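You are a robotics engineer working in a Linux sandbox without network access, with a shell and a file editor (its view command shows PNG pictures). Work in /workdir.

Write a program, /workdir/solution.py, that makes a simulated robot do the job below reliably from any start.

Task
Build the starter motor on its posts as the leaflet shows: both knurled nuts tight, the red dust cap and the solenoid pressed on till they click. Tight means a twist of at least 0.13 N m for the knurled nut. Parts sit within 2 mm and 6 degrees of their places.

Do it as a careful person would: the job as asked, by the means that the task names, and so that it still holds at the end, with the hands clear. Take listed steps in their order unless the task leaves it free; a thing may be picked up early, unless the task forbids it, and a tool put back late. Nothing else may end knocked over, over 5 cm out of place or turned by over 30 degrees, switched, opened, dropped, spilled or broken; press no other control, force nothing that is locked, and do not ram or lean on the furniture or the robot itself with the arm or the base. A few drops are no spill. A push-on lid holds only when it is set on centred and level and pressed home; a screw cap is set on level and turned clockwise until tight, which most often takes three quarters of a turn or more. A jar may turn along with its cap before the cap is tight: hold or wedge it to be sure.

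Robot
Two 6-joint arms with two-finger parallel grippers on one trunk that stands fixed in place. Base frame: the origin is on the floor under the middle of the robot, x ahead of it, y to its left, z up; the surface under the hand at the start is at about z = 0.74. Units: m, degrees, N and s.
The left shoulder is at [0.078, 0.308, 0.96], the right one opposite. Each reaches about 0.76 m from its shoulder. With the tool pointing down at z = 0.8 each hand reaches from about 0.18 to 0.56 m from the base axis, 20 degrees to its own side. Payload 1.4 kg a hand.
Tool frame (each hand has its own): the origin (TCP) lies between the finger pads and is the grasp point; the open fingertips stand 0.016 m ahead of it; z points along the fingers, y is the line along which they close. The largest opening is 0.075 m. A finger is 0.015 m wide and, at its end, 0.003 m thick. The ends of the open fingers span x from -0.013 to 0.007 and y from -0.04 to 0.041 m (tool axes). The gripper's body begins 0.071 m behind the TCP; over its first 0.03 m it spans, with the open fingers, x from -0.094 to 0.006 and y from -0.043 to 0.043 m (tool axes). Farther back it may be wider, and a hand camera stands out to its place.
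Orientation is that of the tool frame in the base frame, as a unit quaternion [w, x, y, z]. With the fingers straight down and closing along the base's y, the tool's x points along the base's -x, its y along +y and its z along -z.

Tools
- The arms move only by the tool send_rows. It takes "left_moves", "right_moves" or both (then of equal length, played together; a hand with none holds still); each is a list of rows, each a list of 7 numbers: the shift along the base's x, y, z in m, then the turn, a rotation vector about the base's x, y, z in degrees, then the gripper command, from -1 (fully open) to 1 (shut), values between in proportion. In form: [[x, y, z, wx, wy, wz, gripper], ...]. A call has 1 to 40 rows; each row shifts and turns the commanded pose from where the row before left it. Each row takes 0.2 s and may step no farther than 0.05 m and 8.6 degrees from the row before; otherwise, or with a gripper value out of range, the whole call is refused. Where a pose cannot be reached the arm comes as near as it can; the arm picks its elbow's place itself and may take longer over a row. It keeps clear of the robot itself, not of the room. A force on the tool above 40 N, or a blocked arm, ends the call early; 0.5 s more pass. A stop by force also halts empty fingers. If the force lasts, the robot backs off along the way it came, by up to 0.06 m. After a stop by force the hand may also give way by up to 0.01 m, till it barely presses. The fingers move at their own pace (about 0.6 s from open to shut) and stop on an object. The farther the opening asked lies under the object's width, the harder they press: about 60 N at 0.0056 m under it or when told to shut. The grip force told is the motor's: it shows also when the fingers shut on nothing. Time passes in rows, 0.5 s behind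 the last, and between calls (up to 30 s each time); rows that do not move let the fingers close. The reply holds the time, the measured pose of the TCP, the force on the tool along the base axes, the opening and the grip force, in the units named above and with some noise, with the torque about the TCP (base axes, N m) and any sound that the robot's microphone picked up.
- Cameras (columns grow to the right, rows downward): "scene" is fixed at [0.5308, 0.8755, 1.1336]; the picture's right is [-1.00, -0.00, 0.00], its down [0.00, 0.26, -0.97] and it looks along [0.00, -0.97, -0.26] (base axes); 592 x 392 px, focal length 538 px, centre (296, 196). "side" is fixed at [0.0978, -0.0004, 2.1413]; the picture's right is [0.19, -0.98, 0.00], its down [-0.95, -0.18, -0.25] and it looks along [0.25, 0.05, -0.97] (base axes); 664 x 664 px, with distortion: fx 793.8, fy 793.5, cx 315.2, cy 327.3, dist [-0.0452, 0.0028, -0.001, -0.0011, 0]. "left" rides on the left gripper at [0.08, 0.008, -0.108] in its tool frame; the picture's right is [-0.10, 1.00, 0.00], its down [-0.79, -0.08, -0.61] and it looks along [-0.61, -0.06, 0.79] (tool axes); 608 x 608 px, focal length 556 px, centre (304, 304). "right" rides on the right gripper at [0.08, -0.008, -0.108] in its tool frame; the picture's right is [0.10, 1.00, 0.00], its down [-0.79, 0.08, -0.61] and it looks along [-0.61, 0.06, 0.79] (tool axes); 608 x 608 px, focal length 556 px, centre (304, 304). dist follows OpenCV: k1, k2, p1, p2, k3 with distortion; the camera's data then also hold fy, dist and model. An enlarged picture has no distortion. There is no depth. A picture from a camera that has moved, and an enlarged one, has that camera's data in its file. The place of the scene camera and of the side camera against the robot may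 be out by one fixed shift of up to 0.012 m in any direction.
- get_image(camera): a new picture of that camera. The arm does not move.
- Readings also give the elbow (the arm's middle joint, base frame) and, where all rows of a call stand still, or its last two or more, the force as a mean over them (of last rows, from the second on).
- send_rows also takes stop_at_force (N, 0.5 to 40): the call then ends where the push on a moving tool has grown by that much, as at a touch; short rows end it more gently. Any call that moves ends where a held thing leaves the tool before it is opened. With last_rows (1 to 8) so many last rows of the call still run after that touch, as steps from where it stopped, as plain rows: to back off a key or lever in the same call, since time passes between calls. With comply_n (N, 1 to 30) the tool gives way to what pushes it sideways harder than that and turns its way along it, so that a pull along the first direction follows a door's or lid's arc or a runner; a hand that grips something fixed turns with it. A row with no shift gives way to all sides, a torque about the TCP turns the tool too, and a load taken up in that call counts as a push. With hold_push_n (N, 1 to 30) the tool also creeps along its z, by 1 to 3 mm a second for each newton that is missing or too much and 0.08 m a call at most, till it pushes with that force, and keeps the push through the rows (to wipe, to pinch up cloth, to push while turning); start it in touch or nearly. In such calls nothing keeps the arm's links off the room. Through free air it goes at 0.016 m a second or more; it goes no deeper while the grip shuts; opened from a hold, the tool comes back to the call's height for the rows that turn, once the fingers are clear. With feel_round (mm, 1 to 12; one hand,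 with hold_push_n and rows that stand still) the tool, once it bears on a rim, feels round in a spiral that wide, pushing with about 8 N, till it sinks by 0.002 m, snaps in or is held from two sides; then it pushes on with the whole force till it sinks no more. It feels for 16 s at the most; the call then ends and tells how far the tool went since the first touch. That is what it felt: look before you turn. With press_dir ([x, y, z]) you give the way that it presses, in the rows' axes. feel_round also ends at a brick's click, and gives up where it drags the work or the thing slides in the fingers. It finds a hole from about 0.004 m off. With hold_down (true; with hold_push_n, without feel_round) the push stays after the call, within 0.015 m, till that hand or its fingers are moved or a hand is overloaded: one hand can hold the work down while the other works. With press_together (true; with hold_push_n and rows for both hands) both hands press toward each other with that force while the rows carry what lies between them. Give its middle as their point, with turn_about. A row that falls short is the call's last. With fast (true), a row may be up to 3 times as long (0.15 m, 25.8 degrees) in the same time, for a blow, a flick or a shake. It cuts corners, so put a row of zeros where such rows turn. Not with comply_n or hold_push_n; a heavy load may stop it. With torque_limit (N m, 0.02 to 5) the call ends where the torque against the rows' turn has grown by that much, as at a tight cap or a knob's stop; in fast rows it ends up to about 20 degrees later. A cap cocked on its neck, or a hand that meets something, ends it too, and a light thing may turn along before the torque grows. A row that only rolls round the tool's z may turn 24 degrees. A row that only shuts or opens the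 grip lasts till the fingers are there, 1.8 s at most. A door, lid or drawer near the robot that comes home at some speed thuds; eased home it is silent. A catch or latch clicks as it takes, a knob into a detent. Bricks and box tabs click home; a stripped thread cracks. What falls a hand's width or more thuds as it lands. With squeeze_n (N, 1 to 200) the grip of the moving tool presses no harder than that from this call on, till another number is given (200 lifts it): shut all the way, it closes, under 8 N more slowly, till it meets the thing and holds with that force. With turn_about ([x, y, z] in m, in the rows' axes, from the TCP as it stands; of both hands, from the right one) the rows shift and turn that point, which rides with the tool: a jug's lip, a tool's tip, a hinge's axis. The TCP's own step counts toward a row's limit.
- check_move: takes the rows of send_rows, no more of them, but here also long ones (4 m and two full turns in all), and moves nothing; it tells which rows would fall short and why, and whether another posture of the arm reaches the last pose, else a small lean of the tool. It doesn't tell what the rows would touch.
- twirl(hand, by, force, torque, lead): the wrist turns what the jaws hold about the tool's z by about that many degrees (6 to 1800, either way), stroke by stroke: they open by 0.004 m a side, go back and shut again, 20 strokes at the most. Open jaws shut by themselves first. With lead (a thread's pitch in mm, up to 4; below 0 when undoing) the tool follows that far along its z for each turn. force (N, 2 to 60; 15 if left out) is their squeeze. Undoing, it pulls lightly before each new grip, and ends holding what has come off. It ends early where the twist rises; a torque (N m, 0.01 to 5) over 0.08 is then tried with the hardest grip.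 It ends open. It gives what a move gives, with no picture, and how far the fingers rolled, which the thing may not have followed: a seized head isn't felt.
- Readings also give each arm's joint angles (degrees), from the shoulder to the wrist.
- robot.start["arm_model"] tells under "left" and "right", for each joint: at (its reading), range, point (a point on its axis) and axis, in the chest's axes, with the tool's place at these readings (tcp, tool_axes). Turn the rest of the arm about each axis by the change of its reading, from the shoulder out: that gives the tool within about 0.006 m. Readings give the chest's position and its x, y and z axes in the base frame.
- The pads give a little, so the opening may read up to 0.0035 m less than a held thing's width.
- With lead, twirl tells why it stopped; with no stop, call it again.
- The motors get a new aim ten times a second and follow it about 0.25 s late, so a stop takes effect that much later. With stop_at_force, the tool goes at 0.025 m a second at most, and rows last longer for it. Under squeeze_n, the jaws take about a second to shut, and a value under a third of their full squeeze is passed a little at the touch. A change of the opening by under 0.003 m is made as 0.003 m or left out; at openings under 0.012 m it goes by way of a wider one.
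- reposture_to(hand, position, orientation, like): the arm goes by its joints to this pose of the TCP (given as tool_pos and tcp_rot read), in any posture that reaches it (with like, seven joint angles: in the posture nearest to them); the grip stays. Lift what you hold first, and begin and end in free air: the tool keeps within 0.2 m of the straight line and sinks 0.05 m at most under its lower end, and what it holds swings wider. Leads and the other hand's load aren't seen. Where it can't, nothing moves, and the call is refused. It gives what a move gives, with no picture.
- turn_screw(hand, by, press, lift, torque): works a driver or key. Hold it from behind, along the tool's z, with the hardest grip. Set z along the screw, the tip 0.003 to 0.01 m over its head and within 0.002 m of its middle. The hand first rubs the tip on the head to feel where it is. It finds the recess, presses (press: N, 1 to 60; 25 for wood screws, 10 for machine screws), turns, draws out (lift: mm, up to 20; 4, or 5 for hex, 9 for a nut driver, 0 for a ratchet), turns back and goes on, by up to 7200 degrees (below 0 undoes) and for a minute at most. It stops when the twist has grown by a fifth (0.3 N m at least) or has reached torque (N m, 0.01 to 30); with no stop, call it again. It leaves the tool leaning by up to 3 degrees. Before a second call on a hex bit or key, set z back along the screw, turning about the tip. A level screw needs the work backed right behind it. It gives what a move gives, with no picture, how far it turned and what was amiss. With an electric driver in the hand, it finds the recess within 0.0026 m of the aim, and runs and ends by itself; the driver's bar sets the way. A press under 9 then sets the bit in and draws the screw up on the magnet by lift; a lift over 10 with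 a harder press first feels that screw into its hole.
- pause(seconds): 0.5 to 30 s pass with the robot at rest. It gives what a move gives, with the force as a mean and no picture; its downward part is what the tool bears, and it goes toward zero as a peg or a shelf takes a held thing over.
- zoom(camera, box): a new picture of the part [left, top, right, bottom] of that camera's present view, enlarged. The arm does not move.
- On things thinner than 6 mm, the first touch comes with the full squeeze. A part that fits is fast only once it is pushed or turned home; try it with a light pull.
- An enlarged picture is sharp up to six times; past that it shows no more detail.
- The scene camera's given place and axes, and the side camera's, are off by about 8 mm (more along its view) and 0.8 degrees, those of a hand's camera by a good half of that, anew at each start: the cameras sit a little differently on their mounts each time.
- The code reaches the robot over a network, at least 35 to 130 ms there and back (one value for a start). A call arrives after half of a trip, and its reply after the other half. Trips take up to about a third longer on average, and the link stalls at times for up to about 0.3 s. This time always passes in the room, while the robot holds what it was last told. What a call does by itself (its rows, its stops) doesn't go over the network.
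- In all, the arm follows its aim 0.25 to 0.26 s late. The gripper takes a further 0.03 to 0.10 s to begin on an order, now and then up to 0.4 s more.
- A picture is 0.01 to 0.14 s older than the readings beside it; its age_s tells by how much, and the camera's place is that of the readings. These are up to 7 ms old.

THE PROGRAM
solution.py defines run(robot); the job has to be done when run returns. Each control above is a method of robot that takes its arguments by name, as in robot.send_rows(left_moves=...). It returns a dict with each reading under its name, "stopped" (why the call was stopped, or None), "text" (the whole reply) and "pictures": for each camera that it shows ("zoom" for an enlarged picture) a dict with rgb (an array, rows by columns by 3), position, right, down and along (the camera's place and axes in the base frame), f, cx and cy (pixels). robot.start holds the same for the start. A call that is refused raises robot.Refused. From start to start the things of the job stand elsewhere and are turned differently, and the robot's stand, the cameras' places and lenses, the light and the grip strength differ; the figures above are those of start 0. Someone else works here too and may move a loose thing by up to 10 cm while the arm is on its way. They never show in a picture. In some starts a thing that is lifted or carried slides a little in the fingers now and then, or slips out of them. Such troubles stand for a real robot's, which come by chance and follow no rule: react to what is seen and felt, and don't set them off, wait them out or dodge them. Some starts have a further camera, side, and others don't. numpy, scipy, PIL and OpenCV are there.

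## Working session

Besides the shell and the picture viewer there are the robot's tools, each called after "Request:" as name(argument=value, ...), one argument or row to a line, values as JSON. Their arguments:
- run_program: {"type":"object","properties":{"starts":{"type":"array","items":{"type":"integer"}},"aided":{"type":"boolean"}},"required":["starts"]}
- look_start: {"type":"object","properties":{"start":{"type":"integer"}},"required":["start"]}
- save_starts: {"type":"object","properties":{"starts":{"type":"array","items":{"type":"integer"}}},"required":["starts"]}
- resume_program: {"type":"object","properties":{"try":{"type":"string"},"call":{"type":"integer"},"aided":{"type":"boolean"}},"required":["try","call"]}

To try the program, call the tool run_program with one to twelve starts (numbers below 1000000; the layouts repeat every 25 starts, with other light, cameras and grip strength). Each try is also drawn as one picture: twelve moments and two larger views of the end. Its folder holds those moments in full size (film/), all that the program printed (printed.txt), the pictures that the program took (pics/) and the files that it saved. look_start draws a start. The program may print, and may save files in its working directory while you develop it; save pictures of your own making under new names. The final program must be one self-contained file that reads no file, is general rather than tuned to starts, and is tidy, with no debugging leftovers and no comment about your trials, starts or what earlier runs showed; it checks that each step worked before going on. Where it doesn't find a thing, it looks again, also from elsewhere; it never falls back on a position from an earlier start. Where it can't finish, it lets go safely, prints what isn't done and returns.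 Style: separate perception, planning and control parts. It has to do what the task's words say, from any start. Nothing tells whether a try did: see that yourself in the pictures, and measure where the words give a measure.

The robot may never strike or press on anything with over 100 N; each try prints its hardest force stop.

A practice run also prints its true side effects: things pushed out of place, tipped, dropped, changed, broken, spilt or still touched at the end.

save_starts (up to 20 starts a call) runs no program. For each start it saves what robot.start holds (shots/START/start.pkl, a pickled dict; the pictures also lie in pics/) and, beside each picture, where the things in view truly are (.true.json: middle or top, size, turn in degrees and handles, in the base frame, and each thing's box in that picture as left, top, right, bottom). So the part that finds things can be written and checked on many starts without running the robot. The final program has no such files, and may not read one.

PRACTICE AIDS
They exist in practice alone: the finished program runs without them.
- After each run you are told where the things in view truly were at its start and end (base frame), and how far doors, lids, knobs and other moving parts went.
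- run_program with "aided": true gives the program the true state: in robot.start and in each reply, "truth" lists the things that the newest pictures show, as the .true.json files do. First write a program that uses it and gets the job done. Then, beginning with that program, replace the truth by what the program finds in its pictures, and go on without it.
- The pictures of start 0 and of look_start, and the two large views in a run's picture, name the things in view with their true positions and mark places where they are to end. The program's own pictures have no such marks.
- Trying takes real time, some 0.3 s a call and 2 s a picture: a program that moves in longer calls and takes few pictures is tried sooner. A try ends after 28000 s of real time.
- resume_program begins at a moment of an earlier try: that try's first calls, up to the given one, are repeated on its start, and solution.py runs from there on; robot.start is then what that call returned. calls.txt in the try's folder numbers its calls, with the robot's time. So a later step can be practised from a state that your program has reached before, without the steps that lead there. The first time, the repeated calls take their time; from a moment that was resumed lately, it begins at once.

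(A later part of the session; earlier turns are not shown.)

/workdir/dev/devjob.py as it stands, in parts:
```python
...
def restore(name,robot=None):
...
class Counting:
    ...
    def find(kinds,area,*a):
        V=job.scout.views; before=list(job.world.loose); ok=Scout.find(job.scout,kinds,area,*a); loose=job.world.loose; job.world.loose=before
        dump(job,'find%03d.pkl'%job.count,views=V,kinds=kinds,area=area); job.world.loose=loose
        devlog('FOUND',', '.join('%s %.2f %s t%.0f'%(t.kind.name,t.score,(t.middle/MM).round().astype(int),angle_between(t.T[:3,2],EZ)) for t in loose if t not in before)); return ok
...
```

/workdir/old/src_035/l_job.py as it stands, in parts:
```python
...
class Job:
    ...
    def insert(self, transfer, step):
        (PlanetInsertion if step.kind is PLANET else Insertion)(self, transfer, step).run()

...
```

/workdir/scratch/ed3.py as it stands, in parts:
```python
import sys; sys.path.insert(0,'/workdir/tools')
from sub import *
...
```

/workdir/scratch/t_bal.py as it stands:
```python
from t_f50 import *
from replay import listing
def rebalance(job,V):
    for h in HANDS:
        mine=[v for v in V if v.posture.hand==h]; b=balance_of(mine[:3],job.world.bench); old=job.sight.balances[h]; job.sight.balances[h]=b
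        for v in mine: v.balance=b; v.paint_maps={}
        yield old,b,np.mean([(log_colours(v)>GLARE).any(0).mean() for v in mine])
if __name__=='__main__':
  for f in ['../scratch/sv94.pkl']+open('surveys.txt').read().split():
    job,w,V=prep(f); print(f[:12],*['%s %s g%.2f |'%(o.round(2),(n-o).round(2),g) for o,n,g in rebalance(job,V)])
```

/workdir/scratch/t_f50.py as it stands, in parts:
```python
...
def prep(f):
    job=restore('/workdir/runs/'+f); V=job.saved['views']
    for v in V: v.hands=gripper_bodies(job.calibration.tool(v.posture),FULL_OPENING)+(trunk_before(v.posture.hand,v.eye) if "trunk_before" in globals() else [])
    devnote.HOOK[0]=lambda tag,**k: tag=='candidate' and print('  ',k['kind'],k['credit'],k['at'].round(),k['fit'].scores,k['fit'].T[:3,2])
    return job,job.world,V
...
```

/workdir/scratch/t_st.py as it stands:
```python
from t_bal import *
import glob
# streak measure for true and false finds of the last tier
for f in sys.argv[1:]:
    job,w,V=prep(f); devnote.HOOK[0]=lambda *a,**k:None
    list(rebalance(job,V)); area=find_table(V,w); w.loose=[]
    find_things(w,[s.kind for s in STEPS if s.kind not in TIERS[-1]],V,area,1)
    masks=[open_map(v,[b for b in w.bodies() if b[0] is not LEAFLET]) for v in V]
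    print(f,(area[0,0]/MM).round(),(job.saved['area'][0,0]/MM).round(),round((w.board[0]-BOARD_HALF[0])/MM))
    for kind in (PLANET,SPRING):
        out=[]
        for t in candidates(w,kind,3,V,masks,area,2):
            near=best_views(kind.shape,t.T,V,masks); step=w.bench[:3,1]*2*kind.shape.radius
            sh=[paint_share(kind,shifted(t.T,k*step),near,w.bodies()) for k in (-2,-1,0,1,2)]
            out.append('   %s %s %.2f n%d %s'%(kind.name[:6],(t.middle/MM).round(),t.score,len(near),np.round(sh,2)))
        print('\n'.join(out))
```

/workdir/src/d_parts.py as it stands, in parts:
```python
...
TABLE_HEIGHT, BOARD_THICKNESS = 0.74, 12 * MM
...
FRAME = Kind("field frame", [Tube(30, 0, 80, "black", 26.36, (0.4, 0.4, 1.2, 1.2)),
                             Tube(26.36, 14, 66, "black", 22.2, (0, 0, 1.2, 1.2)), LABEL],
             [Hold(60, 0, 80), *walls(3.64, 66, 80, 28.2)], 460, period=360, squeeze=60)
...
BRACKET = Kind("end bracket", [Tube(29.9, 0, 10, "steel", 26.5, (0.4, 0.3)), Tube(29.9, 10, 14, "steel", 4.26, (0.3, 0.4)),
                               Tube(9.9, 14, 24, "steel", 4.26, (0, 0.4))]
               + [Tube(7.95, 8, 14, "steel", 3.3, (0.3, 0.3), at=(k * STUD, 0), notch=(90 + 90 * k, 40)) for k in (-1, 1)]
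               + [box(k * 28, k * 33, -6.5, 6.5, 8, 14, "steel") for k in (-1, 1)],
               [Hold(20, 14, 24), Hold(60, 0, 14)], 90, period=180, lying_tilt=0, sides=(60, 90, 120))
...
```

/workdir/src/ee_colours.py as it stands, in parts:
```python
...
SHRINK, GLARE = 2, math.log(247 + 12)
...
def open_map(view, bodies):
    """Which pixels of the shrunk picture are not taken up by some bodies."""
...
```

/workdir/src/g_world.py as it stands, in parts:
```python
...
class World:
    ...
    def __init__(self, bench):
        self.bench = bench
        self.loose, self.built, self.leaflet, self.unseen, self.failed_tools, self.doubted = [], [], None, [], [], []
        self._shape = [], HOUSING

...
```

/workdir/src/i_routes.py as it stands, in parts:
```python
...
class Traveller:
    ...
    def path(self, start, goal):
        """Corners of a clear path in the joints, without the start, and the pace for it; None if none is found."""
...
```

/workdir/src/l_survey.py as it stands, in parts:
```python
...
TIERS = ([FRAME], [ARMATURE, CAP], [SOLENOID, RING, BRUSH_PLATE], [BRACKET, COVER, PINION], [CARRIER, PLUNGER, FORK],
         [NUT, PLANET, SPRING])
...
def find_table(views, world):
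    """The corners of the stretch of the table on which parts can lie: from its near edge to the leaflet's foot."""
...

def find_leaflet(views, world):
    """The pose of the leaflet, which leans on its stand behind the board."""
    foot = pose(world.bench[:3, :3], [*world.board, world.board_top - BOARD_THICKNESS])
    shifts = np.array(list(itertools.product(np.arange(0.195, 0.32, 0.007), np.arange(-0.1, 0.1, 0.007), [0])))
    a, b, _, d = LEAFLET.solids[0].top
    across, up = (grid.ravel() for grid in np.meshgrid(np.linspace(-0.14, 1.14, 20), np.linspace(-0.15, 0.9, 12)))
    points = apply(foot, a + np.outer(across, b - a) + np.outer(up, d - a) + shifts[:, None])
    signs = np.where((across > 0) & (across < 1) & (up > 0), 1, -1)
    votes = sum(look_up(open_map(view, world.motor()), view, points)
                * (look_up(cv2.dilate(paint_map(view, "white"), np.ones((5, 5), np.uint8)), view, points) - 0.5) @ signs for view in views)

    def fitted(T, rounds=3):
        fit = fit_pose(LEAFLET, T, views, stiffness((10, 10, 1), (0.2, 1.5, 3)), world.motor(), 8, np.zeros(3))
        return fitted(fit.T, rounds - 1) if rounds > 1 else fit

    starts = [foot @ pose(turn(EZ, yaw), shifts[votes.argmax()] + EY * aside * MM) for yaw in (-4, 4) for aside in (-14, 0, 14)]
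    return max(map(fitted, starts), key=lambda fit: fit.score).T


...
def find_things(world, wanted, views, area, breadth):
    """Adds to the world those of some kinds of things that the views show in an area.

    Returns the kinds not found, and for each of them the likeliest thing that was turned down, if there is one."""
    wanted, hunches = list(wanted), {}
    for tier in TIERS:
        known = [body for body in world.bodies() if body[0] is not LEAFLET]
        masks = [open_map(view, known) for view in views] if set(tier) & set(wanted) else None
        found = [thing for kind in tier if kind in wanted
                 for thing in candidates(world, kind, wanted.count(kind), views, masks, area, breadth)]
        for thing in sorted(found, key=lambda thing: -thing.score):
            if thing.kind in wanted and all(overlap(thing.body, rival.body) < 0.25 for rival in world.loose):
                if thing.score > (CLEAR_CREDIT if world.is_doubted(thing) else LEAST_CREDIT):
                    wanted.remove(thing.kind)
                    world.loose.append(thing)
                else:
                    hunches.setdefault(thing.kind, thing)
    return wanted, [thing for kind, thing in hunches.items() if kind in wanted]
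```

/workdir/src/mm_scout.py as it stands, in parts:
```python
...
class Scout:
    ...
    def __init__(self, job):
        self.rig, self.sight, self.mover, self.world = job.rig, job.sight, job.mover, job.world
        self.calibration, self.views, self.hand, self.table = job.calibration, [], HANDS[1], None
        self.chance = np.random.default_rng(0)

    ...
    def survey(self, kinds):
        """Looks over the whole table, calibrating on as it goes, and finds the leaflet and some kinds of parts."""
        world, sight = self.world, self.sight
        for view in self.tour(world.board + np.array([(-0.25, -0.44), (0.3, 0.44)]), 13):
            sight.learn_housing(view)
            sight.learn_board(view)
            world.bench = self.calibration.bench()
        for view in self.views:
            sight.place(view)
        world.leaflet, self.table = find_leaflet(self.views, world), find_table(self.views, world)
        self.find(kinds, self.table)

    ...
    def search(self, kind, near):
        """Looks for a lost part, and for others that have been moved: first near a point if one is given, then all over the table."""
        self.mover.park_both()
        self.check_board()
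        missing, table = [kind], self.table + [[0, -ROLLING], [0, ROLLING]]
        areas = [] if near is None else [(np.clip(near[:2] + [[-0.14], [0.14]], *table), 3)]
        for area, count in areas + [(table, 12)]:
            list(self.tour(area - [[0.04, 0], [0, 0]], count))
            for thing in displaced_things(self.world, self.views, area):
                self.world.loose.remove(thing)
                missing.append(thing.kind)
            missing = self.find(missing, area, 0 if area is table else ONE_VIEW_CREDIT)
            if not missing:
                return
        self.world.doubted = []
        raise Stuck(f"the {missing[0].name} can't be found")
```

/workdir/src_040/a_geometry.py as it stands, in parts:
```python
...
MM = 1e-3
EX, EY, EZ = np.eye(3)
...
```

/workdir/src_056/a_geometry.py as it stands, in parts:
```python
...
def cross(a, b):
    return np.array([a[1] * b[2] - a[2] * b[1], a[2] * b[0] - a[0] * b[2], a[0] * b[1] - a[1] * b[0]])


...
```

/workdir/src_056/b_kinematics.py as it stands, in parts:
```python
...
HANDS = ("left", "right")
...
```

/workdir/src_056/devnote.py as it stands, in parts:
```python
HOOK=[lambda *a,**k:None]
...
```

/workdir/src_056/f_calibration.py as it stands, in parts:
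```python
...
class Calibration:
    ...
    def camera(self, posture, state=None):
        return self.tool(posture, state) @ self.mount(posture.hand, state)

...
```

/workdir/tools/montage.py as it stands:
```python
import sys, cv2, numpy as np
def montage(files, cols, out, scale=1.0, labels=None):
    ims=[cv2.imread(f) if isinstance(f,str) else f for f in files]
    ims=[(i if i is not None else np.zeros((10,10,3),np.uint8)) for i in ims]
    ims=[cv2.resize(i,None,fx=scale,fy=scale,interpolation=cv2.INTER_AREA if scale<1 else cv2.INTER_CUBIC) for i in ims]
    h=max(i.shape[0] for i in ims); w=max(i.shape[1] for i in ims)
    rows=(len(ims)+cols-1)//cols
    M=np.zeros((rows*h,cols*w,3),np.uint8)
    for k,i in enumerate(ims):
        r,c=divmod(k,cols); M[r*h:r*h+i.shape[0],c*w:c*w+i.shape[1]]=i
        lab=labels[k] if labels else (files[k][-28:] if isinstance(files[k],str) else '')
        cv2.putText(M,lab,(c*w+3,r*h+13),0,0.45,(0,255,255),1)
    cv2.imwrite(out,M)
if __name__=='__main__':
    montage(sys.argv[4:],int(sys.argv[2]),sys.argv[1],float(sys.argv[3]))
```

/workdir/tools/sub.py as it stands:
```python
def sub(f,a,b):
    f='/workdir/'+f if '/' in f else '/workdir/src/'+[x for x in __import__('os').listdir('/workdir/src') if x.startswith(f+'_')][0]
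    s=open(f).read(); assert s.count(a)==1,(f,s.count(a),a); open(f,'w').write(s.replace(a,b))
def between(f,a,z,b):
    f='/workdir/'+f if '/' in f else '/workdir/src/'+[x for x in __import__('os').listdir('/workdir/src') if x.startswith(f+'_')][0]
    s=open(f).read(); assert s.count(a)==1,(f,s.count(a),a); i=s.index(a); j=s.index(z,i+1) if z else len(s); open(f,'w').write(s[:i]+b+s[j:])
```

```bash
cd /workdir/scratch; grep -n "src" ../dev/devjob.py | head -3; grep -h "found" ../runs/058_start123/*.txt ../runs/045_start73/*.txt | head -8 | cut -c1-200; cat > t_ph6.py <<'E'
from t_bal import *
f=sys.argv[1]
job,w,V=prep(f); list(rebalance(job,V)); area=find_table(V,w); ref=restore('/workdir/runs/'+f.split('/')[0]+'/s0.pkl').world.loose
devnote.HOOK[0]=lambda tag,**k: tag=='candidate' and print('  ',k['kind'],k['credit'],k['at'].round(),k['fit'].scores,k['fit'].T[:3,2])
print([(t.kind.name,(t.middle/MM).round(),t.T[:3,2],round(float(t.score),2)) for t in ref if t.kind in (FRAME,BRACKET)])
w.loose=[t for t in ref if t.kind not in (FRAME,BRACKET) and t.kind not in TIERS[-1]]
print(find_things(w,[FRAME,BRACKET],V,area,1))
E
(python3 t_ph6.py 045_start73/find063.pkl > r1.txt 2>&1 &); python3 t_ph6.py 058_start123/find066.pkl; sleep 2; cat r1.txt
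```

```text
3:for p in ('src','dev','tools'): sys.path.insert(0,'/workdir/'+p)
 57 71.1 found missing [] doubtful [('field frame', np.float64(0.31)), ('ring gear', np.float64(0.52)), ('end bracket', np.float64(0.35))]
 65 118.8 found missing [] doubtful []
 66 118.8 found missing [] doubtful []
 55 71.8 found missing [] doubtful [('solenoid plunger', np.float64(0.6)), ('knurled nut', np.float64(0.74))]
 62 118.1 found missing [] doubtful []
 63 118.1 found missing [] doubtful []
193 556.3 found missing [] doubtful []
194 556.3 found missing [] doubtful []
[('field frame', array([524., 357., 770.]), array([0.65, 0.76, 0.  ]), 0.69), ('end bracket', array([355., 268., 764.]), array([ 0., -0.,  1.]), 0.76)]
   field frame 0.26 [521. 353. 769.] [0.26 0.3  0.18] [-0.7  -0.72 -0.  ]
   field frame 0.17 [542. 379. 770.] [0.31 0.24 0.44] [ 0.63  0.77 -0.07]
   field frame 0.13 [151. -41. 770.] [0.17 0.26] [ 0.94 -0.34  0.02]
   end bracket 0.13 [161.  42. 769.] [0.19 0.29] [ 1.   -0.02 -0.02]
   end bracket 0.12 [154. 279. 770.] [0.12 0.21] [ 0.99  0.04 -0.12]
   end bracket 0.14 [518. 351. 770.] [0.23 0.25 0.16] [-0.72 -0.69 -0.06]
([<d_parts.Kind object at 0x7fa2d45dee00>, <d_parts.Kind object at 0x7fa2d3a9de50>], [<g_world.Thing object at 0x7fa2d38a4730>])
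[('field frame', array([523., 356., 772.]), array([0.65, 0.76, 0.  ]), 0.77), ('end bracket', array([354., 267., 766.]), array([-0.,  0.,  1.]), 0.77)]
   field frame 0.24 [501. 337. 780.] [0.3  0.22 0.46] [-0.65 -0.76  0.07]
   field frame 0.18 [536. 372. 772.] [0.28 0.43 0.24] [ 0.65  0.76 -0.03]
   field frame 0.18 [156.  30. 772.] [0.42] [ 1.   -0.02 -0.06]
   end bracket 0.11 [157. 282. 772.] [0.25] [ 1.    0.04 -0.03]
   end bracket 0.15 [152. 349. 772.] [0.22 0.19] [-1.   -0.06  0.04]
   end bracket 0.29 [ 145. -113.  772.] [0.34 0.27] [-1.   -0.02  0.07]
([<d_parts.Kind object at 0x7f2e4e9dee00>, <d_parts.Kind object at 0x7f2e4de65e50>], [<g_world.Thing object at 0x7f2e4dc60940>, <g_world.Thing object at 0x7f2e4dc96710>])
```

```bash
cd /workdir; sed -n 22,33p src/g_world.py; cat > scratch/ed4.py <<'E'
import sys; sys.path.insert(0,'/workdir/tools')
from sub import *
sub('l','''def find_leaflet(views, world):''','''def table_map(view, world):
    """Which pixels of the shrunk picture look onto the table rather than past its near edge."""
    edge = np.array([world.table[0, 0], 0, world.board_top - BOARD_THICKNESS])
    a, b, c = cross(edge - view.eye, EY) @ view.camera[:3, :3]
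    columns, rows = np.meshgrid(*(np.arange(size // SHRINK) * SHRINK - centre for size, centre in zip(view.size, view.centre)))
    return a * columns + b * rows + c * view.f > 0


def find_leaflet(views, world):''')
sub('l','''masks = [open_map(view, known) for view in views] if''','''masks = [open_map(view, known) * table_map(view, world) for view in views] if''')
sub('g','''        self.loose, self.built, self.leaflet, self.unseen, self.failed_tools, self.doubted = [], [], None, [], [], []
''','''        self.loose, self.built, self.unseen, self.failed_tools, self.doubted = [], [], [], [], []
        self.leaflet, self.table = None, None
''')
sub('mm','''self.calibration, self.views, self.hand, self.table = job.calibration, [], HANDS[1], None''','''self.calibration, self.views, self.hand = job.calibration, [], HANDS[1]''')
sub('mm','''        world.leaflet, self.table = find_leaflet(self.views, world), find_table(self.views, world)
        self.find(kinds, self.table)''','''        world.leaflet, world.table = find_leaflet(self.views, world), find_table(self.views, world)
        self.find(kinds, world.table)''')
sub('mm','''[kind], self.table +''','''[kind], self.world.table +''')
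E
python3 scratch/ed4.py; grep -n "table" dev/devjob.py; cd scratch; sed -i 's/area=find_table(V,w);/area=w.table=find_table(V,w);/' t_ph6.py t_reg.py t_st.py; (python3 t_ph6.py 045_start73/find063.pkl > r1.txt 2>&1 &); python3 t_ph6.py 058_start123/find066.pkl; sleep 2; cat r1.txt
```

```text
    def middle(self):
        return apply(self.T, self.kind.shape.middle)


class World:
    """What is known of the work place, in the base frame."""

    def __init__(self, bench):
        self.bench = bench
        self.loose, self.built, self.leaflet, self.unseen, self.failed_tools, self.doubted = [], [], None, [], [], []
        self._shape = [], HOUSING

42:        balances=job.sight.balances,table=job.scout.table,last_seen=job.last_seen,nuts_tight=job.nuts_tight,**more),open(name,'wb')); w._shape=sh
49:    job.mover=Mover(job.rig,job.calibration,job.world); devnote.HOOK[0]=job.note; job.scout=Scout(job); job.scout.table=d.get('table'); job.last_seen=d.get('last_seen',{}); job.nuts_tight=d.get('nuts_tight',False)
[('field frame', array([524., 357., 770.]), array([0.65, 0.76, 0.  ]), 0.69), ('end bracket', array([355., 268., 764.]), array([ 0., -0.,  1.]), 0.76)]
   field frame 0.26 [521. 353. 769.] [0.26 0.3  0.18] [-0.7  -0.72 -0.  ]
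   field frame 0.17 [542. 379. 770.] [0.31 0.24 0.44] [ 0.63  0.77 -0.07]
   field frame 0.06 [168. 277. 778.] [0.23] [0.95 0.22 0.22]
   end bracket 0.14 [518. 351. 770.] [0.23 0.25 0.16] [-0.72 -0.69 -0.06]
   end bracket 0.76 [355. 268. 764.] [0.8  0.74 0.73] [ 0. -0.  1.]
([<d_parts.Kind object at 0x7f581d216e00>], [<g_world.Thing object at 0x7f58166a4730>])
[('field frame', array([523., 356., 772.]), array([0.65, 0.76, 0.  ]), 0.77), ('end bracket', array([354., 267., 766.]), array([-0.,  0.,  1.]), 0.77)]
   field frame 0.24 [501. 337. 780.] [0.3  0.22 0.46] [-0.65 -0.76  0.07]
   field frame 0.18 [536. 372. 772.] [0.28 0.43 0.24] [ 0.65  0.76 -0.03]
   field frame 0.14 [327.  39. 784.] [0.29] [0.36 0.93 0.01]
   end bracket 0.77 [354. 267. 767.] [0.81 0.76 0.73] [ 0. -0.  1.]
([<d_parts.Kind object at 0x7f2b771e2e00>], [<g_world.Thing object at 0x7f2b764649f0>])
```

```bash
cd /workdir; sed -i 's/table=job.scout.table/table=job.world.table/; s/job.scout.table=d.get/job.world.table=d.get/' dev/devjob.py; cd scratch; (python3 t_reg.py 058_start123/find066.pkl 054_start1/find064.pkl 049_start86/find056.pkl 049_start78/find059.pkl > r1.txt 2>&1 &) ; python3 t_reg.py 045_start73/find063.pkl 054_start9/find063.pkl 049_start70/find063.pkl 045_start67/find057.pkl; sleep 8; cat r1.txt; cd ..; python3 tools/build.py solution_059.py; python3 tools/lint.py solution_059.py
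```

```text
045_start73/ leaflet [4. 5.] table 3.0 | missing ['field frame'] doubt [('solenoid plunger', 0.6)] then [] | differ [] 47s
054_start9/f leaflet [0. 0.] table 5.0 | missing [] doubt [] | differ [] 39s
049_start70/ leaflet [3. 0.] table 3.0 | missing ['field frame'] doubt [] then [] | differ [('field frame', array([573., 253., 786.]), 0.77)] 46s
045_start67/ leaflet [19.  1.] table 5.0 | missing [] doubt [('solenoid', 0.35)] | differ [('solenoid', array([585., -45., 767.]), 0.35)] 36s
058_start123 leaflet [-0.  0.] table -13.0 | missing ['field frame', 'return spring'] doubt [('ring gear', 0.54)] then [] | differ [('return spring', array([173., -65., 746.]), 0.83)] 47s
054_start1/f leaflet [-0.  0.] table 5.0 | missing [] doubt [] | differ [] 39s
049_start86/ leaflet [28.  2.] table 5.0 | missing [] doubt [] | differ [] 37s
049_start78/ leaflet [ 1. 28.] table 5.0 | missing [] doubt [] | differ [] 39s
4302 lines; longest 156
unused local __init__ layer 1866
unused local check hand 2528
unused local check group 2528
unused local goes_in depth 3928
```

```bash
cd /workdir; cp -r src src_059; cp solution_059.py solution.py; python3 -c "import solution"
```

```text
(no output)
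```

Request:
run_program(
  starts=[137,138,139,140,141,142,143,144,145,146,147,148],
)

```text
start 137: the program ran to its end; ended at 1681 s after 1149 calls; force stops 0; side effects: none; picture: runs/059_start137/film.png
truly, at the start (base frame, m): pinion drive middle [0.624, 0.023, 0.761], turned -26.0 degrees; shift fork middle [0.6, 0.102, 0.76], turned 170.0 degrees; ring gear middle [0.332, 0.312, 0.762], turned 48.0 degrees; planet carrier middle [0.458, -0.085, 0.785], turned -14.0 degrees; planet gear middle [0.65, -0.07, 0.744], turned -172.0 degrees; planet gear middle [0.577, 0.041, 0.756], turned 63.0 degrees; planet gear middle [0.276, -0.086, 0.744], turned 23.0 degrees; gear cover plate middle [0.637, 0.171, 0.746], turned -16.0 degrees; starter armature middle [0.29, 0.138, 0.791], turned 11.0 degrees; field frame middle [0.552, 0.268, 0.792], turned -90.0 degrees; brush plate middle [0.395, 0.151, 0.759], turned -155.0 degrees; end bracket middle [0.438, 0.314, 0.764], turned -174.0 degrees; solenoid plunger middle [0.304, -0.274, 0.762], turned -178.0 degrees; return spring middle [0.563, -0.14, 0.763], turned -96.0 degrees; knurled nut middle [0.508, -0.102, 0.758], turned -40.0 degrees; knurled nut middle [0.276, -0.179, 0.746], turned 28.0 degrees
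truly, at the end (base frame, m): pinion drive middle [0.427, 0.055, 0.785], turned 28.0 degrees; shift fork middle [0.427, 0.027, 0.807], turned -90.0 degrees; ring gear middle [0.427, 0.055, 0.817], turned 179.0 degrees; planet carrier middle [0.427, 0.055, 0.79], turned 33.0 degrees; planet gear middle [0.421, 0.043, 0.819], turned 14.0 degrees; planet gear middle [0.42, 0.066, 0.819], turned -81.0 degrees; planet gear middle [0.441, 0.055, 0.819], turned 116.0 degrees; gear cover plate middle [0.427, 0.055, 0.83], turned -107.0 degrees; starter armature middle [0.427, 0.054, 0.866], turned 24.0 degrees; field frame middle [0.427, 0.054, 0.856], turned -90.0 degrees; brush plate middle [0.428, 0.054, 0.899], turned -180.0 degrees; end bracket middle [0.427, 0.054, 0.91], turned 90.0 degrees; solenoid plunger middle [0.427, -0.003, 0.829], turned 123.0 degrees; return spring middle [0.428, -0.004, 0.852], turned -88.0 degrees; knurled nut middle [0.389, 0.055, 0.917], turned -74.0 degrees; knurled nut middle [0.465, 0.055, 0.918], turned 40.0 degrees
Trying again, since the planet gear lies too deep in the hand.
Trying again, since the planet gear is not where it was.
Trying again, since the planet gear has shifted in the hand.
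Trying again, since the grip has missed the nut.
The starter motor is built.

start 138: the program ran to its end; ended at 1542 s after 1028 calls; force stops 0; side effects: none; picture: runs/059_start138/film.png
truly, at the start (base frame, m): pinion drive middle [0.637, -0.039, 0.761], turned 151.0 degrees; shift fork middle [0.287, 0.053, 0.753], turned 122.0 degrees; ring gear middle [0.3, 0.383, 0.757], turned -5.0 degrees; planet carrier middle [0.65, -0.164, 0.773], turned -32.0 degrees; planet gear middle [0.371, 0.24, 0.756], turned -90.0 degrees; planet gear middle [0.521, 0.135, 0.756], turned -11.0 degrees; planet gear middle [0.314, 0.139, 0.756], turned -163.0 degrees; gear cover plate middle [0.346, -0.049, 0.758], turned 100.0 degrees; starter armature middle [0.597, 0.128, 0.803], turned 114.0 degrees; field frame middle [0.629, 0.328, 0.786], turned -70.0 degrees; brush plate middle [0.454, 0.225, 0.759], turned -90.0 degrees; end bracket middle [0.472, 0.329, 0.764], turned -157.0 degrees; solenoid plunger middle [0.363, -0.24, 0.762], turned 167.0 degrees; return spring middle [0.53, 0.019, 0.763], turned 0.0 degrees; knurled nut middle [0.276, 0.275, 0.746], turned 91.0 degrees; knurled nut middle [0.406, -0.184, 0.758], turned 82.0 degrees
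truly, at the end (base frame, m): pinion drive middle [0.427, 0.105, 0.785], turned -134.0 degrees; shift fork middle [0.427, 0.077, 0.807], turned -90.0 degrees; ring gear middle [0.427, 0.105, 0.817], turned 169.0 degrees; planet carrier middle [0.427, 0.105, 0.79], turned 28.0 degrees; planet gear middle [0.44, 0.104, 0.819], turned 167.0 degrees; planet gear middle [0.42, 0.117, 0.819], turned 21.0 degrees; planet gear middle [0.42, 0.093, 0.819], turned 67.0 degrees; gear cover plate middle [0.427, 0.104, 0.83], turned 157.0 degrees; starter armature middle [0.427, 0.104, 0.866], turned 121.0 degrees; field frame middle [0.427, 0.104, 0.856], turned -90.0 degrees; brush plate middle [0.427, 0.104, 0.899], turned -90.0 degrees; end bracket middle [0.427, 0.104, 0.91], turned 90.0 degrees; solenoid plunger middle [0.427, 0.047, 0.829], turned -134.0 degrees; return spring middle [0.427, 0.047, 0.852], turned 29.0 degrees; knurled nut middle [0.389, 0.105, 0.917], turned 17.0 degrees; knurled nut middle [0.465, 0.105, 0.918], turned 91.0 degrees
Trying again, since the shift fork is not where it was.
Trying again, since the solenoid lies otherwise than was planned for.
The starter motor is built.

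start 139: the program ran to its end; ended at 1701 s after 1075 calls; force stops 0; side effects: none; picture: runs/059_start139/film.png
truly, at the start (base frame, m): pinion drive middle [0.587, -0.008, 0.773], turned -81.0 degrees; shift fork middle [0.537, 0.08, 0.76], turned 85.0 degrees; ring gear middle [0.631, 0.275, 0.75], turned -85.0 degrees; planet carrier middle [0.622, -0.149, 0.773], turned -59.0 degrees; planet gear middle [0.638, -0.072, 0.744], turned 168.0 degrees; planet gear middle [0.276, 0.005, 0.744], turned -175.0 degrees; planet gear middle [0.412, -0.115, 0.756], turned 114.0 degrees; gear cover plate middle [0.303, 0.225, 0.758], turned 111.0 degrees; starter armature middle [0.478, 0.412, 0.791], turned -55.0 degrees; field frame middle [0.593, 0.195, 0.792], turned 98.0 degrees; brush plate middle [0.401, 0.239, 0.759], turned -68.0 degrees; end bracket middle [0.339, 0.371, 0.763], turned 45.0 degrees; solenoid plunger middle [0.52, -0.083, 0.774], turned -64.0 degrees; return spring middle [0.335, 0.119, 0.763], turned 123.0 degrees; knurled nut middle [0.275, -0.082, 0.746], turned 27.0 degrees; knurled nut middle [0.319, 0.044, 0.758], turned -117.0 degrees
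truly, at the end (base frame, m): pinion drive middle [0.427, 0.105, 0.785], turned -33.0 degrees; shift fork middle [0.427, 0.077, 0.807], turned -90.0 degrees; ring gear middle [0.427, 0.105, 0.817], turned 122.0 degrees; planet carrier middle [0.427, 0.105, 0.79], turned 31.0 degrees; planet gear middle [0.421, 0.093, 0.819], turned 85.0 degrees; planet gear middle [0.441, 0.105, 0.819], turned 106.0 degrees; planet gear middle [0.42, 0.116, 0.819], turned -53.0 degrees; gear cover plate middle [0.427, 0.105, 0.83], turned 133.0 degrees; field frame middle [0.427, 0.105, 0.856], turned -90.0 degrees; brush plate middle [0.427, 0.105, 0.899], turned 180.0 degrees; end bracket middle [0.428, 0.105, 0.91], turned -90.0 degrees; solenoid plunger middle [0.427, 0.047, 0.829], turned -19.0 degrees; return spring middle [0.427, 0.048, 0.852], turned 120.0 degrees; knurled nut middle [0.389, 0.105, 0.917], turned 6.0 degrees; knurled nut middle [0.465, 0.105, 0.918], turned -144.0 degrees; dust cap middle [0.428, 0.105, 0.919], turned -79.0 degrees
Trying again, since the grip has missed the planet gear.
Trying again, since the grip has missed the planet gear.
Trying again, since the planet gear lies too deep in the hand.
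Trying again, since the brush plate has left the hand.
The starter motor is built.

start 140: the program ran to its end; ended at 1620 s after 1050 calls; force stops 0; side effects: none; picture: runs/059_start140/film.png
truly, at the start (base frame, m): pinion drive middle [0.47, -0.082, 0.773], turned -152.0 degrees; shift fork middle [0.686, 0.321, 0.748], turned 111.0 degrees; ring gear middle [0.381, 0.282, 0.762], turned 43.0 degrees; planet carrier middle [0.688, -0.191, 0.773], turned -166.0 degrees; planet gear middle [0.348, 0.018, 0.747], turned -90.0 degrees; planet gear middle [0.346, -0.214, 0.744], turned 135.0 degrees; planet gear middle [0.333, -0.117, 0.744], turned -66.0 degrees; gear cover plate middle [0.327, 0.201, 0.751], turned -3.0 degrees; starter armature middle [0.552, 0.41, 0.791], turned 49.0 degrees; field frame middle [0.705, 0.13, 0.77], turned 87.0 degrees; brush plate middle [0.478, 0.214, 0.759], turned 176.0 degrees; end bracket middle [0.497, 0.318, 0.764], turned -90.0 degrees; solenoid plunger middle [0.323, -0.04, 0.762], turned -135.0 degrees; return spring middle [0.318, 0.082, 0.751], turned -21.0 degrees; knurled nut middle [0.402, -0.09, 0.758], turned 71.0 degrees; knurled nut middle [0.368, 0.092, 0.758], turned 3.0 degrees
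truly, at the end (base frame, m): pinion drive middle [0.477, 0.105, 0.785], turned -85.0 degrees; shift fork middle [0.477, 0.078, 0.807], turned -91.0 degrees; ring gear middle [0.477, 0.105, 0.817], turned 63.0 degrees; planet carrier middle [0.477, 0.105, 0.79], turned -93.0 degrees; planet gear middle [0.471, 0.117, 0.819], turned -26.0 degrees; planet gear middle [0.491, 0.104, 0.819], turned -160.0 degrees; starter armature middle [0.478, 0.105, 0.866], turned 35.0 degrees; field frame middle [0.477, 0.105, 0.856], turned -90.0 degrees; brush plate middle [0.478, 0.104, 0.899], turned 90.0 degrees; end bracket middle [0.477, 0.105, 0.91], turned -90.0 degrees; solenoid plunger middle [0.477, 0.047, 0.829], turned 177.0 degrees; knurled nut middle [0.515, 0.105, 0.918], turned 79.0 degrees; knurled nut middle [0.439, 0.105, 0.917], turned -51.0 degrees; dust cap middle [0.477, 0.105, 0.919], turned -32.0 degrees; starter solenoid coil middle [0.477, 0.047, 0.853], turned -89.0 degrees; starter nose housing middle [0.477, 0.081, 0.839], turned -90.0 degrees
Trying again, since the planet gear has shifted in the hand.
Trying again, since the solenoid lies otherwise than was planned for.
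Trying again, since the solenoid lies otherwise than was planned for.
The starter motor is built.

start 141: the program ran to its end; ended at 26 s after 14 calls; force stops 0; side effects: none; picture: runs/059_start141/film.png
truly, at the start (base frame, m): pinion drive middle [0.478, 0.121, 0.773], turned 86.0 degrees; shift fork middle [0.569, 0.149, 0.756], turned 0.0 degrees; ring gear middle [0.269, 0.402, 0.75], turned 92.0 degrees; planet carrier middle [0.234, -0.123, 0.773], turned 5.0 degrees; planet gear middle [0.328, -0.005, 0.756], turned -1.0 degrees; planet gear middle [0.398, -0.131, 0.756], turned -36.0 degrees; planet gear middle [0.601, -0.02, 0.744], turned -165.0 degrees; gear cover plate middle [0.256, 0.13, 0.758], turned 10.0 degrees; starter armature middle [0.263, 0.045, 0.803], turned -144.0 degrees; field frame middle [0.521, 0.329, 0.792], turned 56.0 degrees; brush plate middle [0.404, 0.225, 0.759], turned -90.0 degrees; end bracket middle [0.392, 0.357, 0.764], turned -136.0 degrees; solenoid plunger middle [0.231, -0.209, 0.762], turned -103.0 degrees; return spring middle [0.528, -0.22, 0.751], turned -96.0 degrees; knurled nut middle [0.297, -0.229, 0.746], turned 43.0 degrees; knurled nut middle [0.371, -0.09, 0.758], turned -65.0 degrees
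truly, at the end (base frame, m): pinion drive middle [0.478, 0.121, 0.773], turned 86.0 degrees; shift fork middle [0.569, 0.149, 0.756], turned 0.0 degrees; ring gear middle [0.269, 0.402, 0.75], turned 92.0 degrees; planet carrier middle [0.234, -0.123, 0.773], turned 5.0 degrees; planet gear middle [0.328, -0.005, 0.756], turned -1.0 degrees; planet gear middle [0.398, -0.131, 0.756], turned -36.0 degrees; planet gear middle [0.601, -0.02, 0.744], turned -165.0 degrees; gear cover plate middle [0.256, 0.13, 0.758], turned 10.0 degrees; starter armature middle [0.263, 0.045, 0.803], turned -144.0 degrees; field frame middle [0.521, 0.329, 0.792], turned 56.0 degrees; brush plate middle [0.404, 0.225, 0.759], turned -90.0 degrees; end bracket middle [0.392, 0.357, 0.764], turned -136.0 degrees; solenoid plunger middle [0.231, -0.209, 0.762], turned -103.0 degrees; return spring middle [0.528, -0.22, 0.751], turned -96.0 degrees; knurled nut middle [0.297, -0.229, 0.746], turned 43.0 degrees; knurled nut middle [0.371, -0.09, 0.758], turned -65.0 degrees
Stopped, since the housing can't be made out. Not done: fit the pinion drive, fit the shift fork, fit the ring gear, fit the planet carrier, fit the planet gear, fit the planet gear, fit the planet gear, fit the gear cover plate, fit the armature, fit the field frame, fit the brush plate, fit the end bracket, fit the dust cap, fit the knurled nut, fit the knurled nut, fit the solenoid plunger, fit the return spring, fit the solenoid, tighten the nuts.

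start 142: the program ran to its end; ended at 1361 s after 919 calls; force stops 0; side effects: none; picture: runs/059_start142/film.png
truly, at the start (base frame, m): pinion drive middle [0.507, -0.236, 0.761], turned -142.0 degrees; shift fork middle [0.508, 0.075, 0.76], turned -134.0 degrees; ring gear middle [0.247, 0.135, 0.76], turned 154.0 degrees; planet carrier middle [0.562, 0.206, 0.773], turned 115.0 degrees; planet gear middle [0.41, -0.132, 0.756], turned 37.0 degrees; planet gear middle [0.592, -0.138, 0.744], turned 9.0 degrees; planet gear middle [0.35, -0.092, 0.756], turned -54.0 degrees; gear cover plate middle [0.27, 0.423, 0.746], turned -130.0 degrees; starter armature middle [0.303, 0.247, 0.803], turned -78.0 degrees; field frame middle [0.537, 0.316, 0.792], turned -157.0 degrees; brush plate middle [0.433, 0.203, 0.759], turned -96.0 degrees; end bracket middle [0.428, 0.396, 0.752], turned -80.0 degrees; solenoid plunger middle [0.585, 0.026, 0.762], turned 136.0 degrees; return spring middle [0.232, -0.072, 0.751], turned -121.0 degrees; knurled nut middle [0.269, -0.043, 0.758], turned 58.0 degrees; knurled nut middle [0.225, 0.207, 0.746], turned -106.0 degrees
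truly, at the end (base frame, m): pinion drive middle [0.377, 0.105, 0.785], turned -67.0 degrees; shift fork middle [0.376, 0.077, 0.807], turned -90.0 degrees; ring gear middle [0.377, 0.105, 0.817], turned -52.0 degrees; planet carrier middle [0.377, 0.105, 0.79], turned 153.0 degrees; planet gear middle [0.369, 0.116, 0.819], turned 57.0 degrees; planet gear middle [0.371, 0.093, 0.819], turned 58.0 degrees; planet gear middle [0.39, 0.105, 0.819], turned 27.0 degrees; gear cover plate middle [0.377, 0.105, 0.83], turned 110.0 degrees; starter armature middle [0.377, 0.105, 0.866], turned -78.0 degrees; field frame middle [0.377, 0.105, 0.856], turned -90.0 degrees; brush plate middle [0.377, 0.105, 0.899], turned -90.0 degrees; end bracket middle [0.377, 0.105, 0.91], turned -90.0 degrees; solenoid plunger middle [0.377, 0.047, 0.829], turned -177.0 degrees; return spring middle [0.377, 0.046, 0.852], turned 108.0 degrees; knurled nut middle [0.415, 0.105, 0.918], turned 87.0 degrees; knurled nut middle [0.339, 0.105, 0.917], turned -126.0 degrees
Trying again, since the grip has missed the planet gear.
Trying again, since the dust cap lies otherwise than was planned for.
The starter motor is built.

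start 143: the program ran to its end; ended at 1660 s after 1321 calls; force stops 0; side effects: none; picture: runs/059_start143/film.png
truly, at the start (base frame, m): pinion drive middle [0.576, -0.208, 0.761], turned -88.0 degrees; shift fork middle [0.579, -0.017, 0.752], turned -34.0 degrees; ring gear middle [0.422, 0.317, 0.75], turned -90.0 degrees; planet carrier middle [0.507, 0.106, 0.785], turned 91.0 degrees; planet gear middle [0.461, -0.184, 0.756], turned -46.0 degrees; planet gear middle [0.574, -0.315, 0.744], turned -153.0 degrees; planet gear middle [0.228, -0.086, 0.744], turned -20.0 degrees; gear cover plate middle [0.288, 0.084, 0.758], turned 19.0 degrees; starter armature middle [0.569, 0.066, 0.791], turned -4.0 degrees; field frame middle [0.583, 0.275, 0.78], turned -150.0 degrees; brush plate middle [0.404, 0.125, 0.759], turned -90.0 degrees; end bracket middle [0.397, 0.218, 0.764], turned -90.0 degrees; solenoid plunger middle [0.506, -0.251, 0.774], turned -143.0 degrees; return spring middle [0.337, -0.284, 0.763], turned 24.0 degrees; knurled nut middle [0.626, -0.098, 0.746], turned -179.0 degrees; knurled nut middle [0.297, -0.324, 0.746], turned -31.0 degrees
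truly, at the end (base frame, m): pinion drive middle [0.377, 0.005, 0.785], turned -34.0 degrees; shift fork middle [0.377, -0.023, 0.807], turned -90.0 degrees; ring gear middle [0.377, 0.004, 0.817], turned 36.0 degrees; planet carrier middle [0.377, 0.004, 0.79], turned 32.0 degrees; planet gear middle [0.391, 0.005, 0.819], turned -3.0 degrees; planet gear middle [0.37, 0.016, 0.819], turned -171.0 degrees; planet gear middle [0.371, -0.007, 0.819], turned -34.0 degrees; gear cover plate middle [0.377, 0.005, 0.83], turned 44.0 degrees; starter armature middle [0.377, 0.004, 0.866], turned -4.0 degrees; field frame middle [0.377, 0.004, 0.856], turned -90.0 degrees; brush plate middle [0.378, 0.004, 0.899], turned -90.0 degrees; end bracket middle [0.377, 0.004, 0.91], turned -90.0 degrees; solenoid plunger middle [0.377, -0.053, 0.829], turned -85.0 degrees; return spring middle [0.377, -0.053, 0.852], turned -22.0 degrees; knurled nut middle [0.339, 0.005, 0.917], turned 153.0 degrees; knurled nut middle [0.415, 0.005, 0.918], turned -23.0 degrees
Trying again, since the planet gear has shifted in the hand.
Trying again, since the planet gear does not catch its pin.
Trying again, since the planet gear has shifted in the hand.
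The starter motor is built.

start 144: the program ran to its end; ended at 1697 s after 1152 calls; force stops 0; side effects: none; picture: runs/059_start144/film.png
truly, at the start (base frame, m): pinion drive middle [0.633, -0.072, 0.761], turned 130.0 degrees; shift fork middle [0.569, 0.035, 0.76], turned 174.0 degrees; ring gear middle [0.28, 0.27, 0.756], turned 151.0 degrees; planet carrier middle [0.643, 0.188, 0.773], turned 94.0 degrees; planet gear middle [0.638, -0.169, 0.744], turned 138.0 degrees; planet gear middle [0.284, -0.108, 0.744], turned -158.0 degrees; planet gear middle [0.281, 0.115, 0.744], turned -178.0 degrees; gear cover plate middle [0.353, -0.083, 0.758], turned 170.0 degrees; starter armature middle [0.51, 0.351, 0.791], turned -179.0 degrees; field frame middle [0.569, 0.115, 0.792], turned 100.0 degrees; brush plate middle [0.408, 0.139, 0.759], turned -101.0 degrees; end bracket middle [0.447, 0.268, 0.764], turned -90.0 degrees; solenoid plunger middle [0.632, -0.214, 0.762], turned 78.0 degrees; return spring middle [0.36, -0.263, 0.751], turned -6.0 degrees; knurled nut middle [0.386, -0.23, 0.758], turned 1.0 degrees; knurled nut middle [0.265, 0.184, 0.746], turned -132.0 degrees
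truly, at the end (base frame, m): pinion drive middle [0.427, 0.056, 0.785], turned -168.0 degrees; shift fork middle [0.427, 0.028, 0.807], turned -90.0 degrees; ring gear middle [0.427, 0.055, 0.817], turned -118.0 degrees; planet carrier middle [0.427, 0.055, 0.79], turned 29.0 degrees; planet gear middle [0.42, 0.067, 0.819], turned -110.0 degrees; planet gear middle [0.42, 0.044, 0.819], turned 134.0 degrees; planet gear middle [0.44, 0.055, 0.819], turned -169.0 degrees; gear cover plate middle [0.427, 0.055, 0.83], turned -142.0 degrees; starter armature middle [0.427, 0.055, 0.866], turned 162.0 degrees; field frame middle [0.427, 0.055, 0.856], turned -89.0 degrees; brush plate middle [0.427, 0.055, 0.899], turned -90.0 degrees; end bracket middle [0.427, 0.055, 0.91], turned -90.0 degrees; solenoid plunger middle [0.427, -0.003, 0.829], turned 136.0 degrees; return spring middle [0.427, -0.003, 0.852], turned 43.0 degrees; knurled nut middle [0.465, 0.055, 0.918], turned 23.0 degrees; knurled nut middle [0.389, 0.055, 0.917], turned 159.0 degrees
Trying again, since the planet gear has shifted in the hand.
The starter motor is built.

start 145: the program ran to its end; ended at 1543 s after 992 calls; force stops 0; side effects: none; picture: runs/059_start145/film.png
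truly, at the start (base frame, m): pinion drive middle [0.261, 0.004, 0.773], turned 180.0 degrees; shift fork middle [0.571, -0.032, 0.752], turned 76.0 degrees; ring gear middle [0.262, 0.082, 0.762], turned -121.0 degrees; planet carrier middle [0.24, -0.111, 0.773], turned -111.0 degrees; planet gear middle [0.579, 0.202, 0.744], turned -79.0 degrees; planet gear middle [0.334, -0.293, 0.744], turned -91.0 degrees; planet gear middle [0.457, 0.129, 0.756], turned 130.0 degrees; gear cover plate middle [0.247, 0.212, 0.756], turned 19.0 degrees; starter armature middle [0.567, -0.12, 0.791], turned -106.0 degrees; field frame middle [0.581, 0.259, 0.786], turned -2.0 degrees; brush plate middle [0.388, 0.207, 0.759], turned 81.0 degrees; end bracket middle [0.416, 0.364, 0.752], turned -70.0 degrees; solenoid plunger middle [0.236, -0.043, 0.762], turned 34.0 degrees; return spring middle [0.573, 0.092, 0.751], turned 99.0 degrees; knurled nut middle [0.495, -0.268, 0.746], turned 120.0 degrees; knurled nut middle [0.292, -0.284, 0.746], turned -8.0 degrees
truly, at the end (base frame, m): pinion drive middle [0.377, 0.055, 0.785], turned -175.0 degrees; shift fork middle [0.377, 0.027, 0.807], turned -90.0 degrees; ring gear middle [0.378, 0.055, 0.817], turned 32.0 degrees; planet carrier middle [0.377, 0.055, 0.79], turned -93.0 degrees; planet gear middle [0.37, 0.043, 0.819], turned 170.0 degrees; planet gear middle [0.371, 0.067, 0.819], turned 139.0 degrees; planet gear middle [0.391, 0.054, 0.819], turned -12.0 degrees; gear cover plate middle [0.378, 0.055, 0.83], turned 91.0 degrees; starter armature middle [0.378, 0.055, 0.866], turned -104.0 degrees; field frame middle [0.377, 0.055, 0.856], turned -90.0 degrees; brush plate middle [0.377, 0.055, 0.899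], turned 90.0 degrees; end bracket middle [0.378, 0.054, 0.91], turned -90.0 degrees; solenoid plunger middle [0.377, -0.003, 0.829], turned -104.0 degrees; return spring middle [0.377, -0.003, 0.852], turned 106.0 degrees; knurled nut middle [0.339, 0.055, 0.917], turned 123.0 degrees; knurled nut middle [0.415, 0.055, 0.918], turned 23.0 degrees
Trying again, since the hand has met something.
The starter motor is built.

start 146: the program ran to its end; ended at 1696 s after 1092 calls; force stops 0; side effects: none; picture: runs/059_start146/film.png
truly, at the start (base frame, m): pinion drive middle [0.567, -0.323, 0.761], turned 126.0 degrees; shift fork middle [0.579, 0.076, 0.752], turned -27.0 degrees; ring gear middle [0.262, -0.112, 0.762], turned 170.0 degrees; planet carrier middle [0.585, -0.134, 0.773], turned -92.0 degrees; planet gear middle [0.223, 0.013, 0.744], turned -61.0 degrees; planet gear middle [0.278, -0.016, 0.756], turned -40.0 degrees; planet gear middle [0.397, -0.307, 0.756], turned -40.0 degrees; gear cover plate middle [0.55, -0.031, 0.758], turned -111.0 degrees; starter armature middle [0.474, 0.085, 0.803], turned -180.0 degrees; field frame middle [0.398, 0.245, 0.78], turned 134.0 degrees; brush plate middle [0.346, 0.076, 0.759], turned 53.0 degrees; end bracket middle [0.27, 0.264, 0.752], turned 105.0 degrees; solenoid plunger middle [0.217, -0.048, 0.762], turned 14.0 degrees; return spring middle [0.269, -0.246, 0.763], turned -41.0 degrees; knurled nut middle [0.232, 0.052, 0.746], turned 71.0 degrees; knurled nut middle [0.347, -0.369, 0.746], turned -178.0 degrees
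truly, at the end (base frame, m): pinion drive middle [0.377, -0.045, 0.785], turned -180.0 degrees; shift fork middle [0.377, -0.073, 0.807], turned -90.0 degrees; ring gear middle [0.377, -0.045, 0.817], turned -150.0 degrees; planet carrier middle [0.377, -0.045, 0.79], turned -93.0 degrees; planet gear middle [0.369, -0.056, 0.819], turned -55.0 degrees; planet gear middle [0.37, -0.033, 0.819], turned -22.0 degrees; planet gear middle [0.39, -0.046, 0.819], turned 23.0 degrees; gear cover plate middle [0.377, -0.045, 0.83], turned -169.0 degrees; starter armature middle [0.377, -0.045, 0.866], turned -168.0 degrees; field frame middle [0.377, -0.045, 0.856], turned -92.0 degrees; brush plate middle [0.377, -0.045, 0.899], turned 90.0 degrees; end bracket middle [0.376, -0.046, 0.91], turned 90.0 degrees; solenoid plunger middle [0.376, -0.103, 0.829], turned -58.0 degrees; return spring middle [0.376, -0.103, 0.852], turned -104.0 degrees; knurled nut middle [0.339, -0.045, 0.917], turned 168.0 degrees; knurled nut middle [0.415, -0.045, 0.918], turned -142.0 degrees
Trying again, since the planet carrier has left the hand.
Trying again, since the planet gear lies too deep in the hand.
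Trying again, since the planet gear has left the hand.
The starter motor is built.

start 147: the program ran to its end; ended at 1778 s after 1186 calls; force stops 0; side effects: none; picture: runs/059_start147/film.png
truly, at the start (base frame, m): pinion drive middle [0.424, -0.181, 0.773], turned 47.0 degrees; shift fork middle [0.575, 0.258, 0.76], turned -160.0 degrees; ring gear middle [0.346, 0.273, 0.762], turned -73.0 degrees; planet carrier middle [0.275, -0.049, 0.773], turned -66.0 degrees; planet gear middle [0.6, -0.225, 0.744], turned -99.0 degrees; planet gear middle [0.542, 0.195, 0.756], turned -125.0 degrees; planet gear middle [0.31, -0.226, 0.744], turned 102.0 degrees; gear cover plate middle [0.297, 0.052, 0.757], turned -116.0 degrees; starter armature middle [0.319, 0.153, 0.803], turned 80.0 degrees; field frame middle [0.656, 0.364, 0.77], turned 110.0 degrees; brush plate middle [0.438, 0.257, 0.759], turned -60.0 degrees; end bracket middle [0.445, 0.391, 0.758], turned 31.0 degrees; solenoid plunger middle [0.484, -0.164, 0.774], turned -159.0 degrees; return spring middle [0.323, -0.181, 0.763], turned 160.0 degrees; knurled nut middle [0.273, -0.141, 0.746], turned -47.0 degrees; knurled nut middle [0.263, 0.121, 0.746], turned 167.0 degrees
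truly, at the end (base frame, m): pinion drive middle [0.427, 0.105, 0.785], turned 122.0 degrees; shift fork middle [0.427, 0.078, 0.807], turned -89.0 degrees; ring gear middle [0.427, 0.105, 0.817], turned 71.0 degrees; planet carrier middle [0.427, 0.105, 0.79], turned 28.0 degrees; planet gear middle [0.42, 0.094, 0.819], turned 5.0 degrees; planet gear middle [0.42, 0.117, 0.819], turned 50.0 degrees; planet gear middle [0.44, 0.105, 0.819], turned 33.0 degrees; field frame middle [0.427, 0.105, 0.856], turned -90.0 degrees; brush plate middle [0.427, 0.105, 0.899], turned -90.0 degrees; end bracket middle [0.427, 0.105, 0.91], turned -90.0 degrees; solenoid plunger middle [0.427, 0.047, 0.829], turned -127.0 degrees; return spring middle [0.428, 0.047, 0.852], turned -174.0 degrees; knurled nut middle [0.389, 0.105, 0.917], turned 153.0 degrees; knurled nut middle [0.465, 0.105, 0.918], turned 112.0 degrees; dust cap middle [0.427, 0.105, 0.919], turned 144.0 degrees; starter solenoid coil middle [0.427, 0.047, 0.853], turned 89.0 degrees
Trying again, since the planet gear lies too deep in the hand.
Trying again, since the planet gear lies too deep in the hand.
Trying again, since the planet gear can't be made out in the hand.
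Trying again, since the field frame lies otherwise than was planned for.
Trying again, since the solenoid lies otherwise than was planned for.
The starter motor is built.

start 148: the program ran to its end; ended at 1611 s after 1081 calls; force stops 0; side effects: none; picture: runs/059_start148/film.png
truly, at the start (base frame, m): pinion drive middle [0.209, -0.015, 0.773], turned -96.0 degrees; shift fork middle [0.471, -0.092, 0.76], turned -67.0 degrees; ring gear middle [0.205, 0.281, 0.762], turned 114.0 degrees; planet carrier middle [0.513, -0.233, 0.773], turned -159.0 degrees; planet gear middle [0.276, -0.293, 0.744], turned 125.0 degrees; planet gear middle [0.421, 0.156, 0.756], turned -126.0 degrees; planet gear middle [0.461, 0.02, 0.756], turned 164.0 degrees; gear cover plate middle [0.534, 0.158, 0.746], turned -15.0 degrees; starter armature middle [0.342, 0.346, 0.791], turned -58.0 degrees; field frame middle [0.53, 0.353, 0.77], turned -41.0 degrees; brush plate middle [0.354, 0.175, 0.759], turned -90.0 degrees; end bracket middle [0.362, 0.265, 0.764], turned -88.0 degrees; solenoid plunger middle [0.222, 0.159, 0.774], turned 73.0 degrees; knurled nut middle [0.481, -0.173, 0.758], turned 62.0 degrees; knurled nut middle [0.274, -0.128, 0.758], turned 24.0 degrees; dust cap middle [0.211, -0.278, 0.746], turned 139.0 degrees
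truly, at the end (base frame, m): pinion drive middle [0.327, 0.055, 0.785], turned -172.0 degrees; shift fork middle [0.327, 0.027, 0.807], turned -89.0 degrees; ring gear middle [0.327, 0.055, 0.817], turned 32.0 degrees; planet carrier middle [0.327, 0.055, 0.79], turned -90.0 degrees; planet gear middle [0.32, 0.043, 0.819], turned 58.0 degrees; planet gear middle [0.32, 0.066, 0.819], turned 52.0 degrees; gear cover plate middle [0.328, 0.055, 0.83], turned 15.0 degrees; starter armature middle [0.328, 0.055, 0.866], turned -77.0 degrees; field frame middle [0.328, 0.055, 0.856], turned -89.0 degrees; brush plate middle [0.328, 0.055, 0.899], turned -90.0 degrees; end bracket middle [0.328, 0.055, 0.91], turned -90.0 degrees; solenoid plunger middle [0.327, -0.003, 0.829], turned 1.0 degrees; return spring middle [0.327, -0.003, 0.852], turned 18.0 degrees; knurled nut middle [0.365, 0.055, 0.918], turned 73.0 degrees; knurled nut middle [0.289, 0.055, 0.917], turned -16.0 degrees; dust cap middle [0.328, 0.055, 0.919], turned -33.0 degrees
Trying again, since the planet gear lies too deep in the hand.
Trying again, since the gear cover plate has left the hand.
Trying again, since the hand has met something.
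Trying again, since the hand has met something.
Trying again, since the field frame lies otherwise than was planned for.
Trying again, since the field frame lies otherwise than was planned for.
Trying again, since there is no clear way.
The starter motor is built.
```

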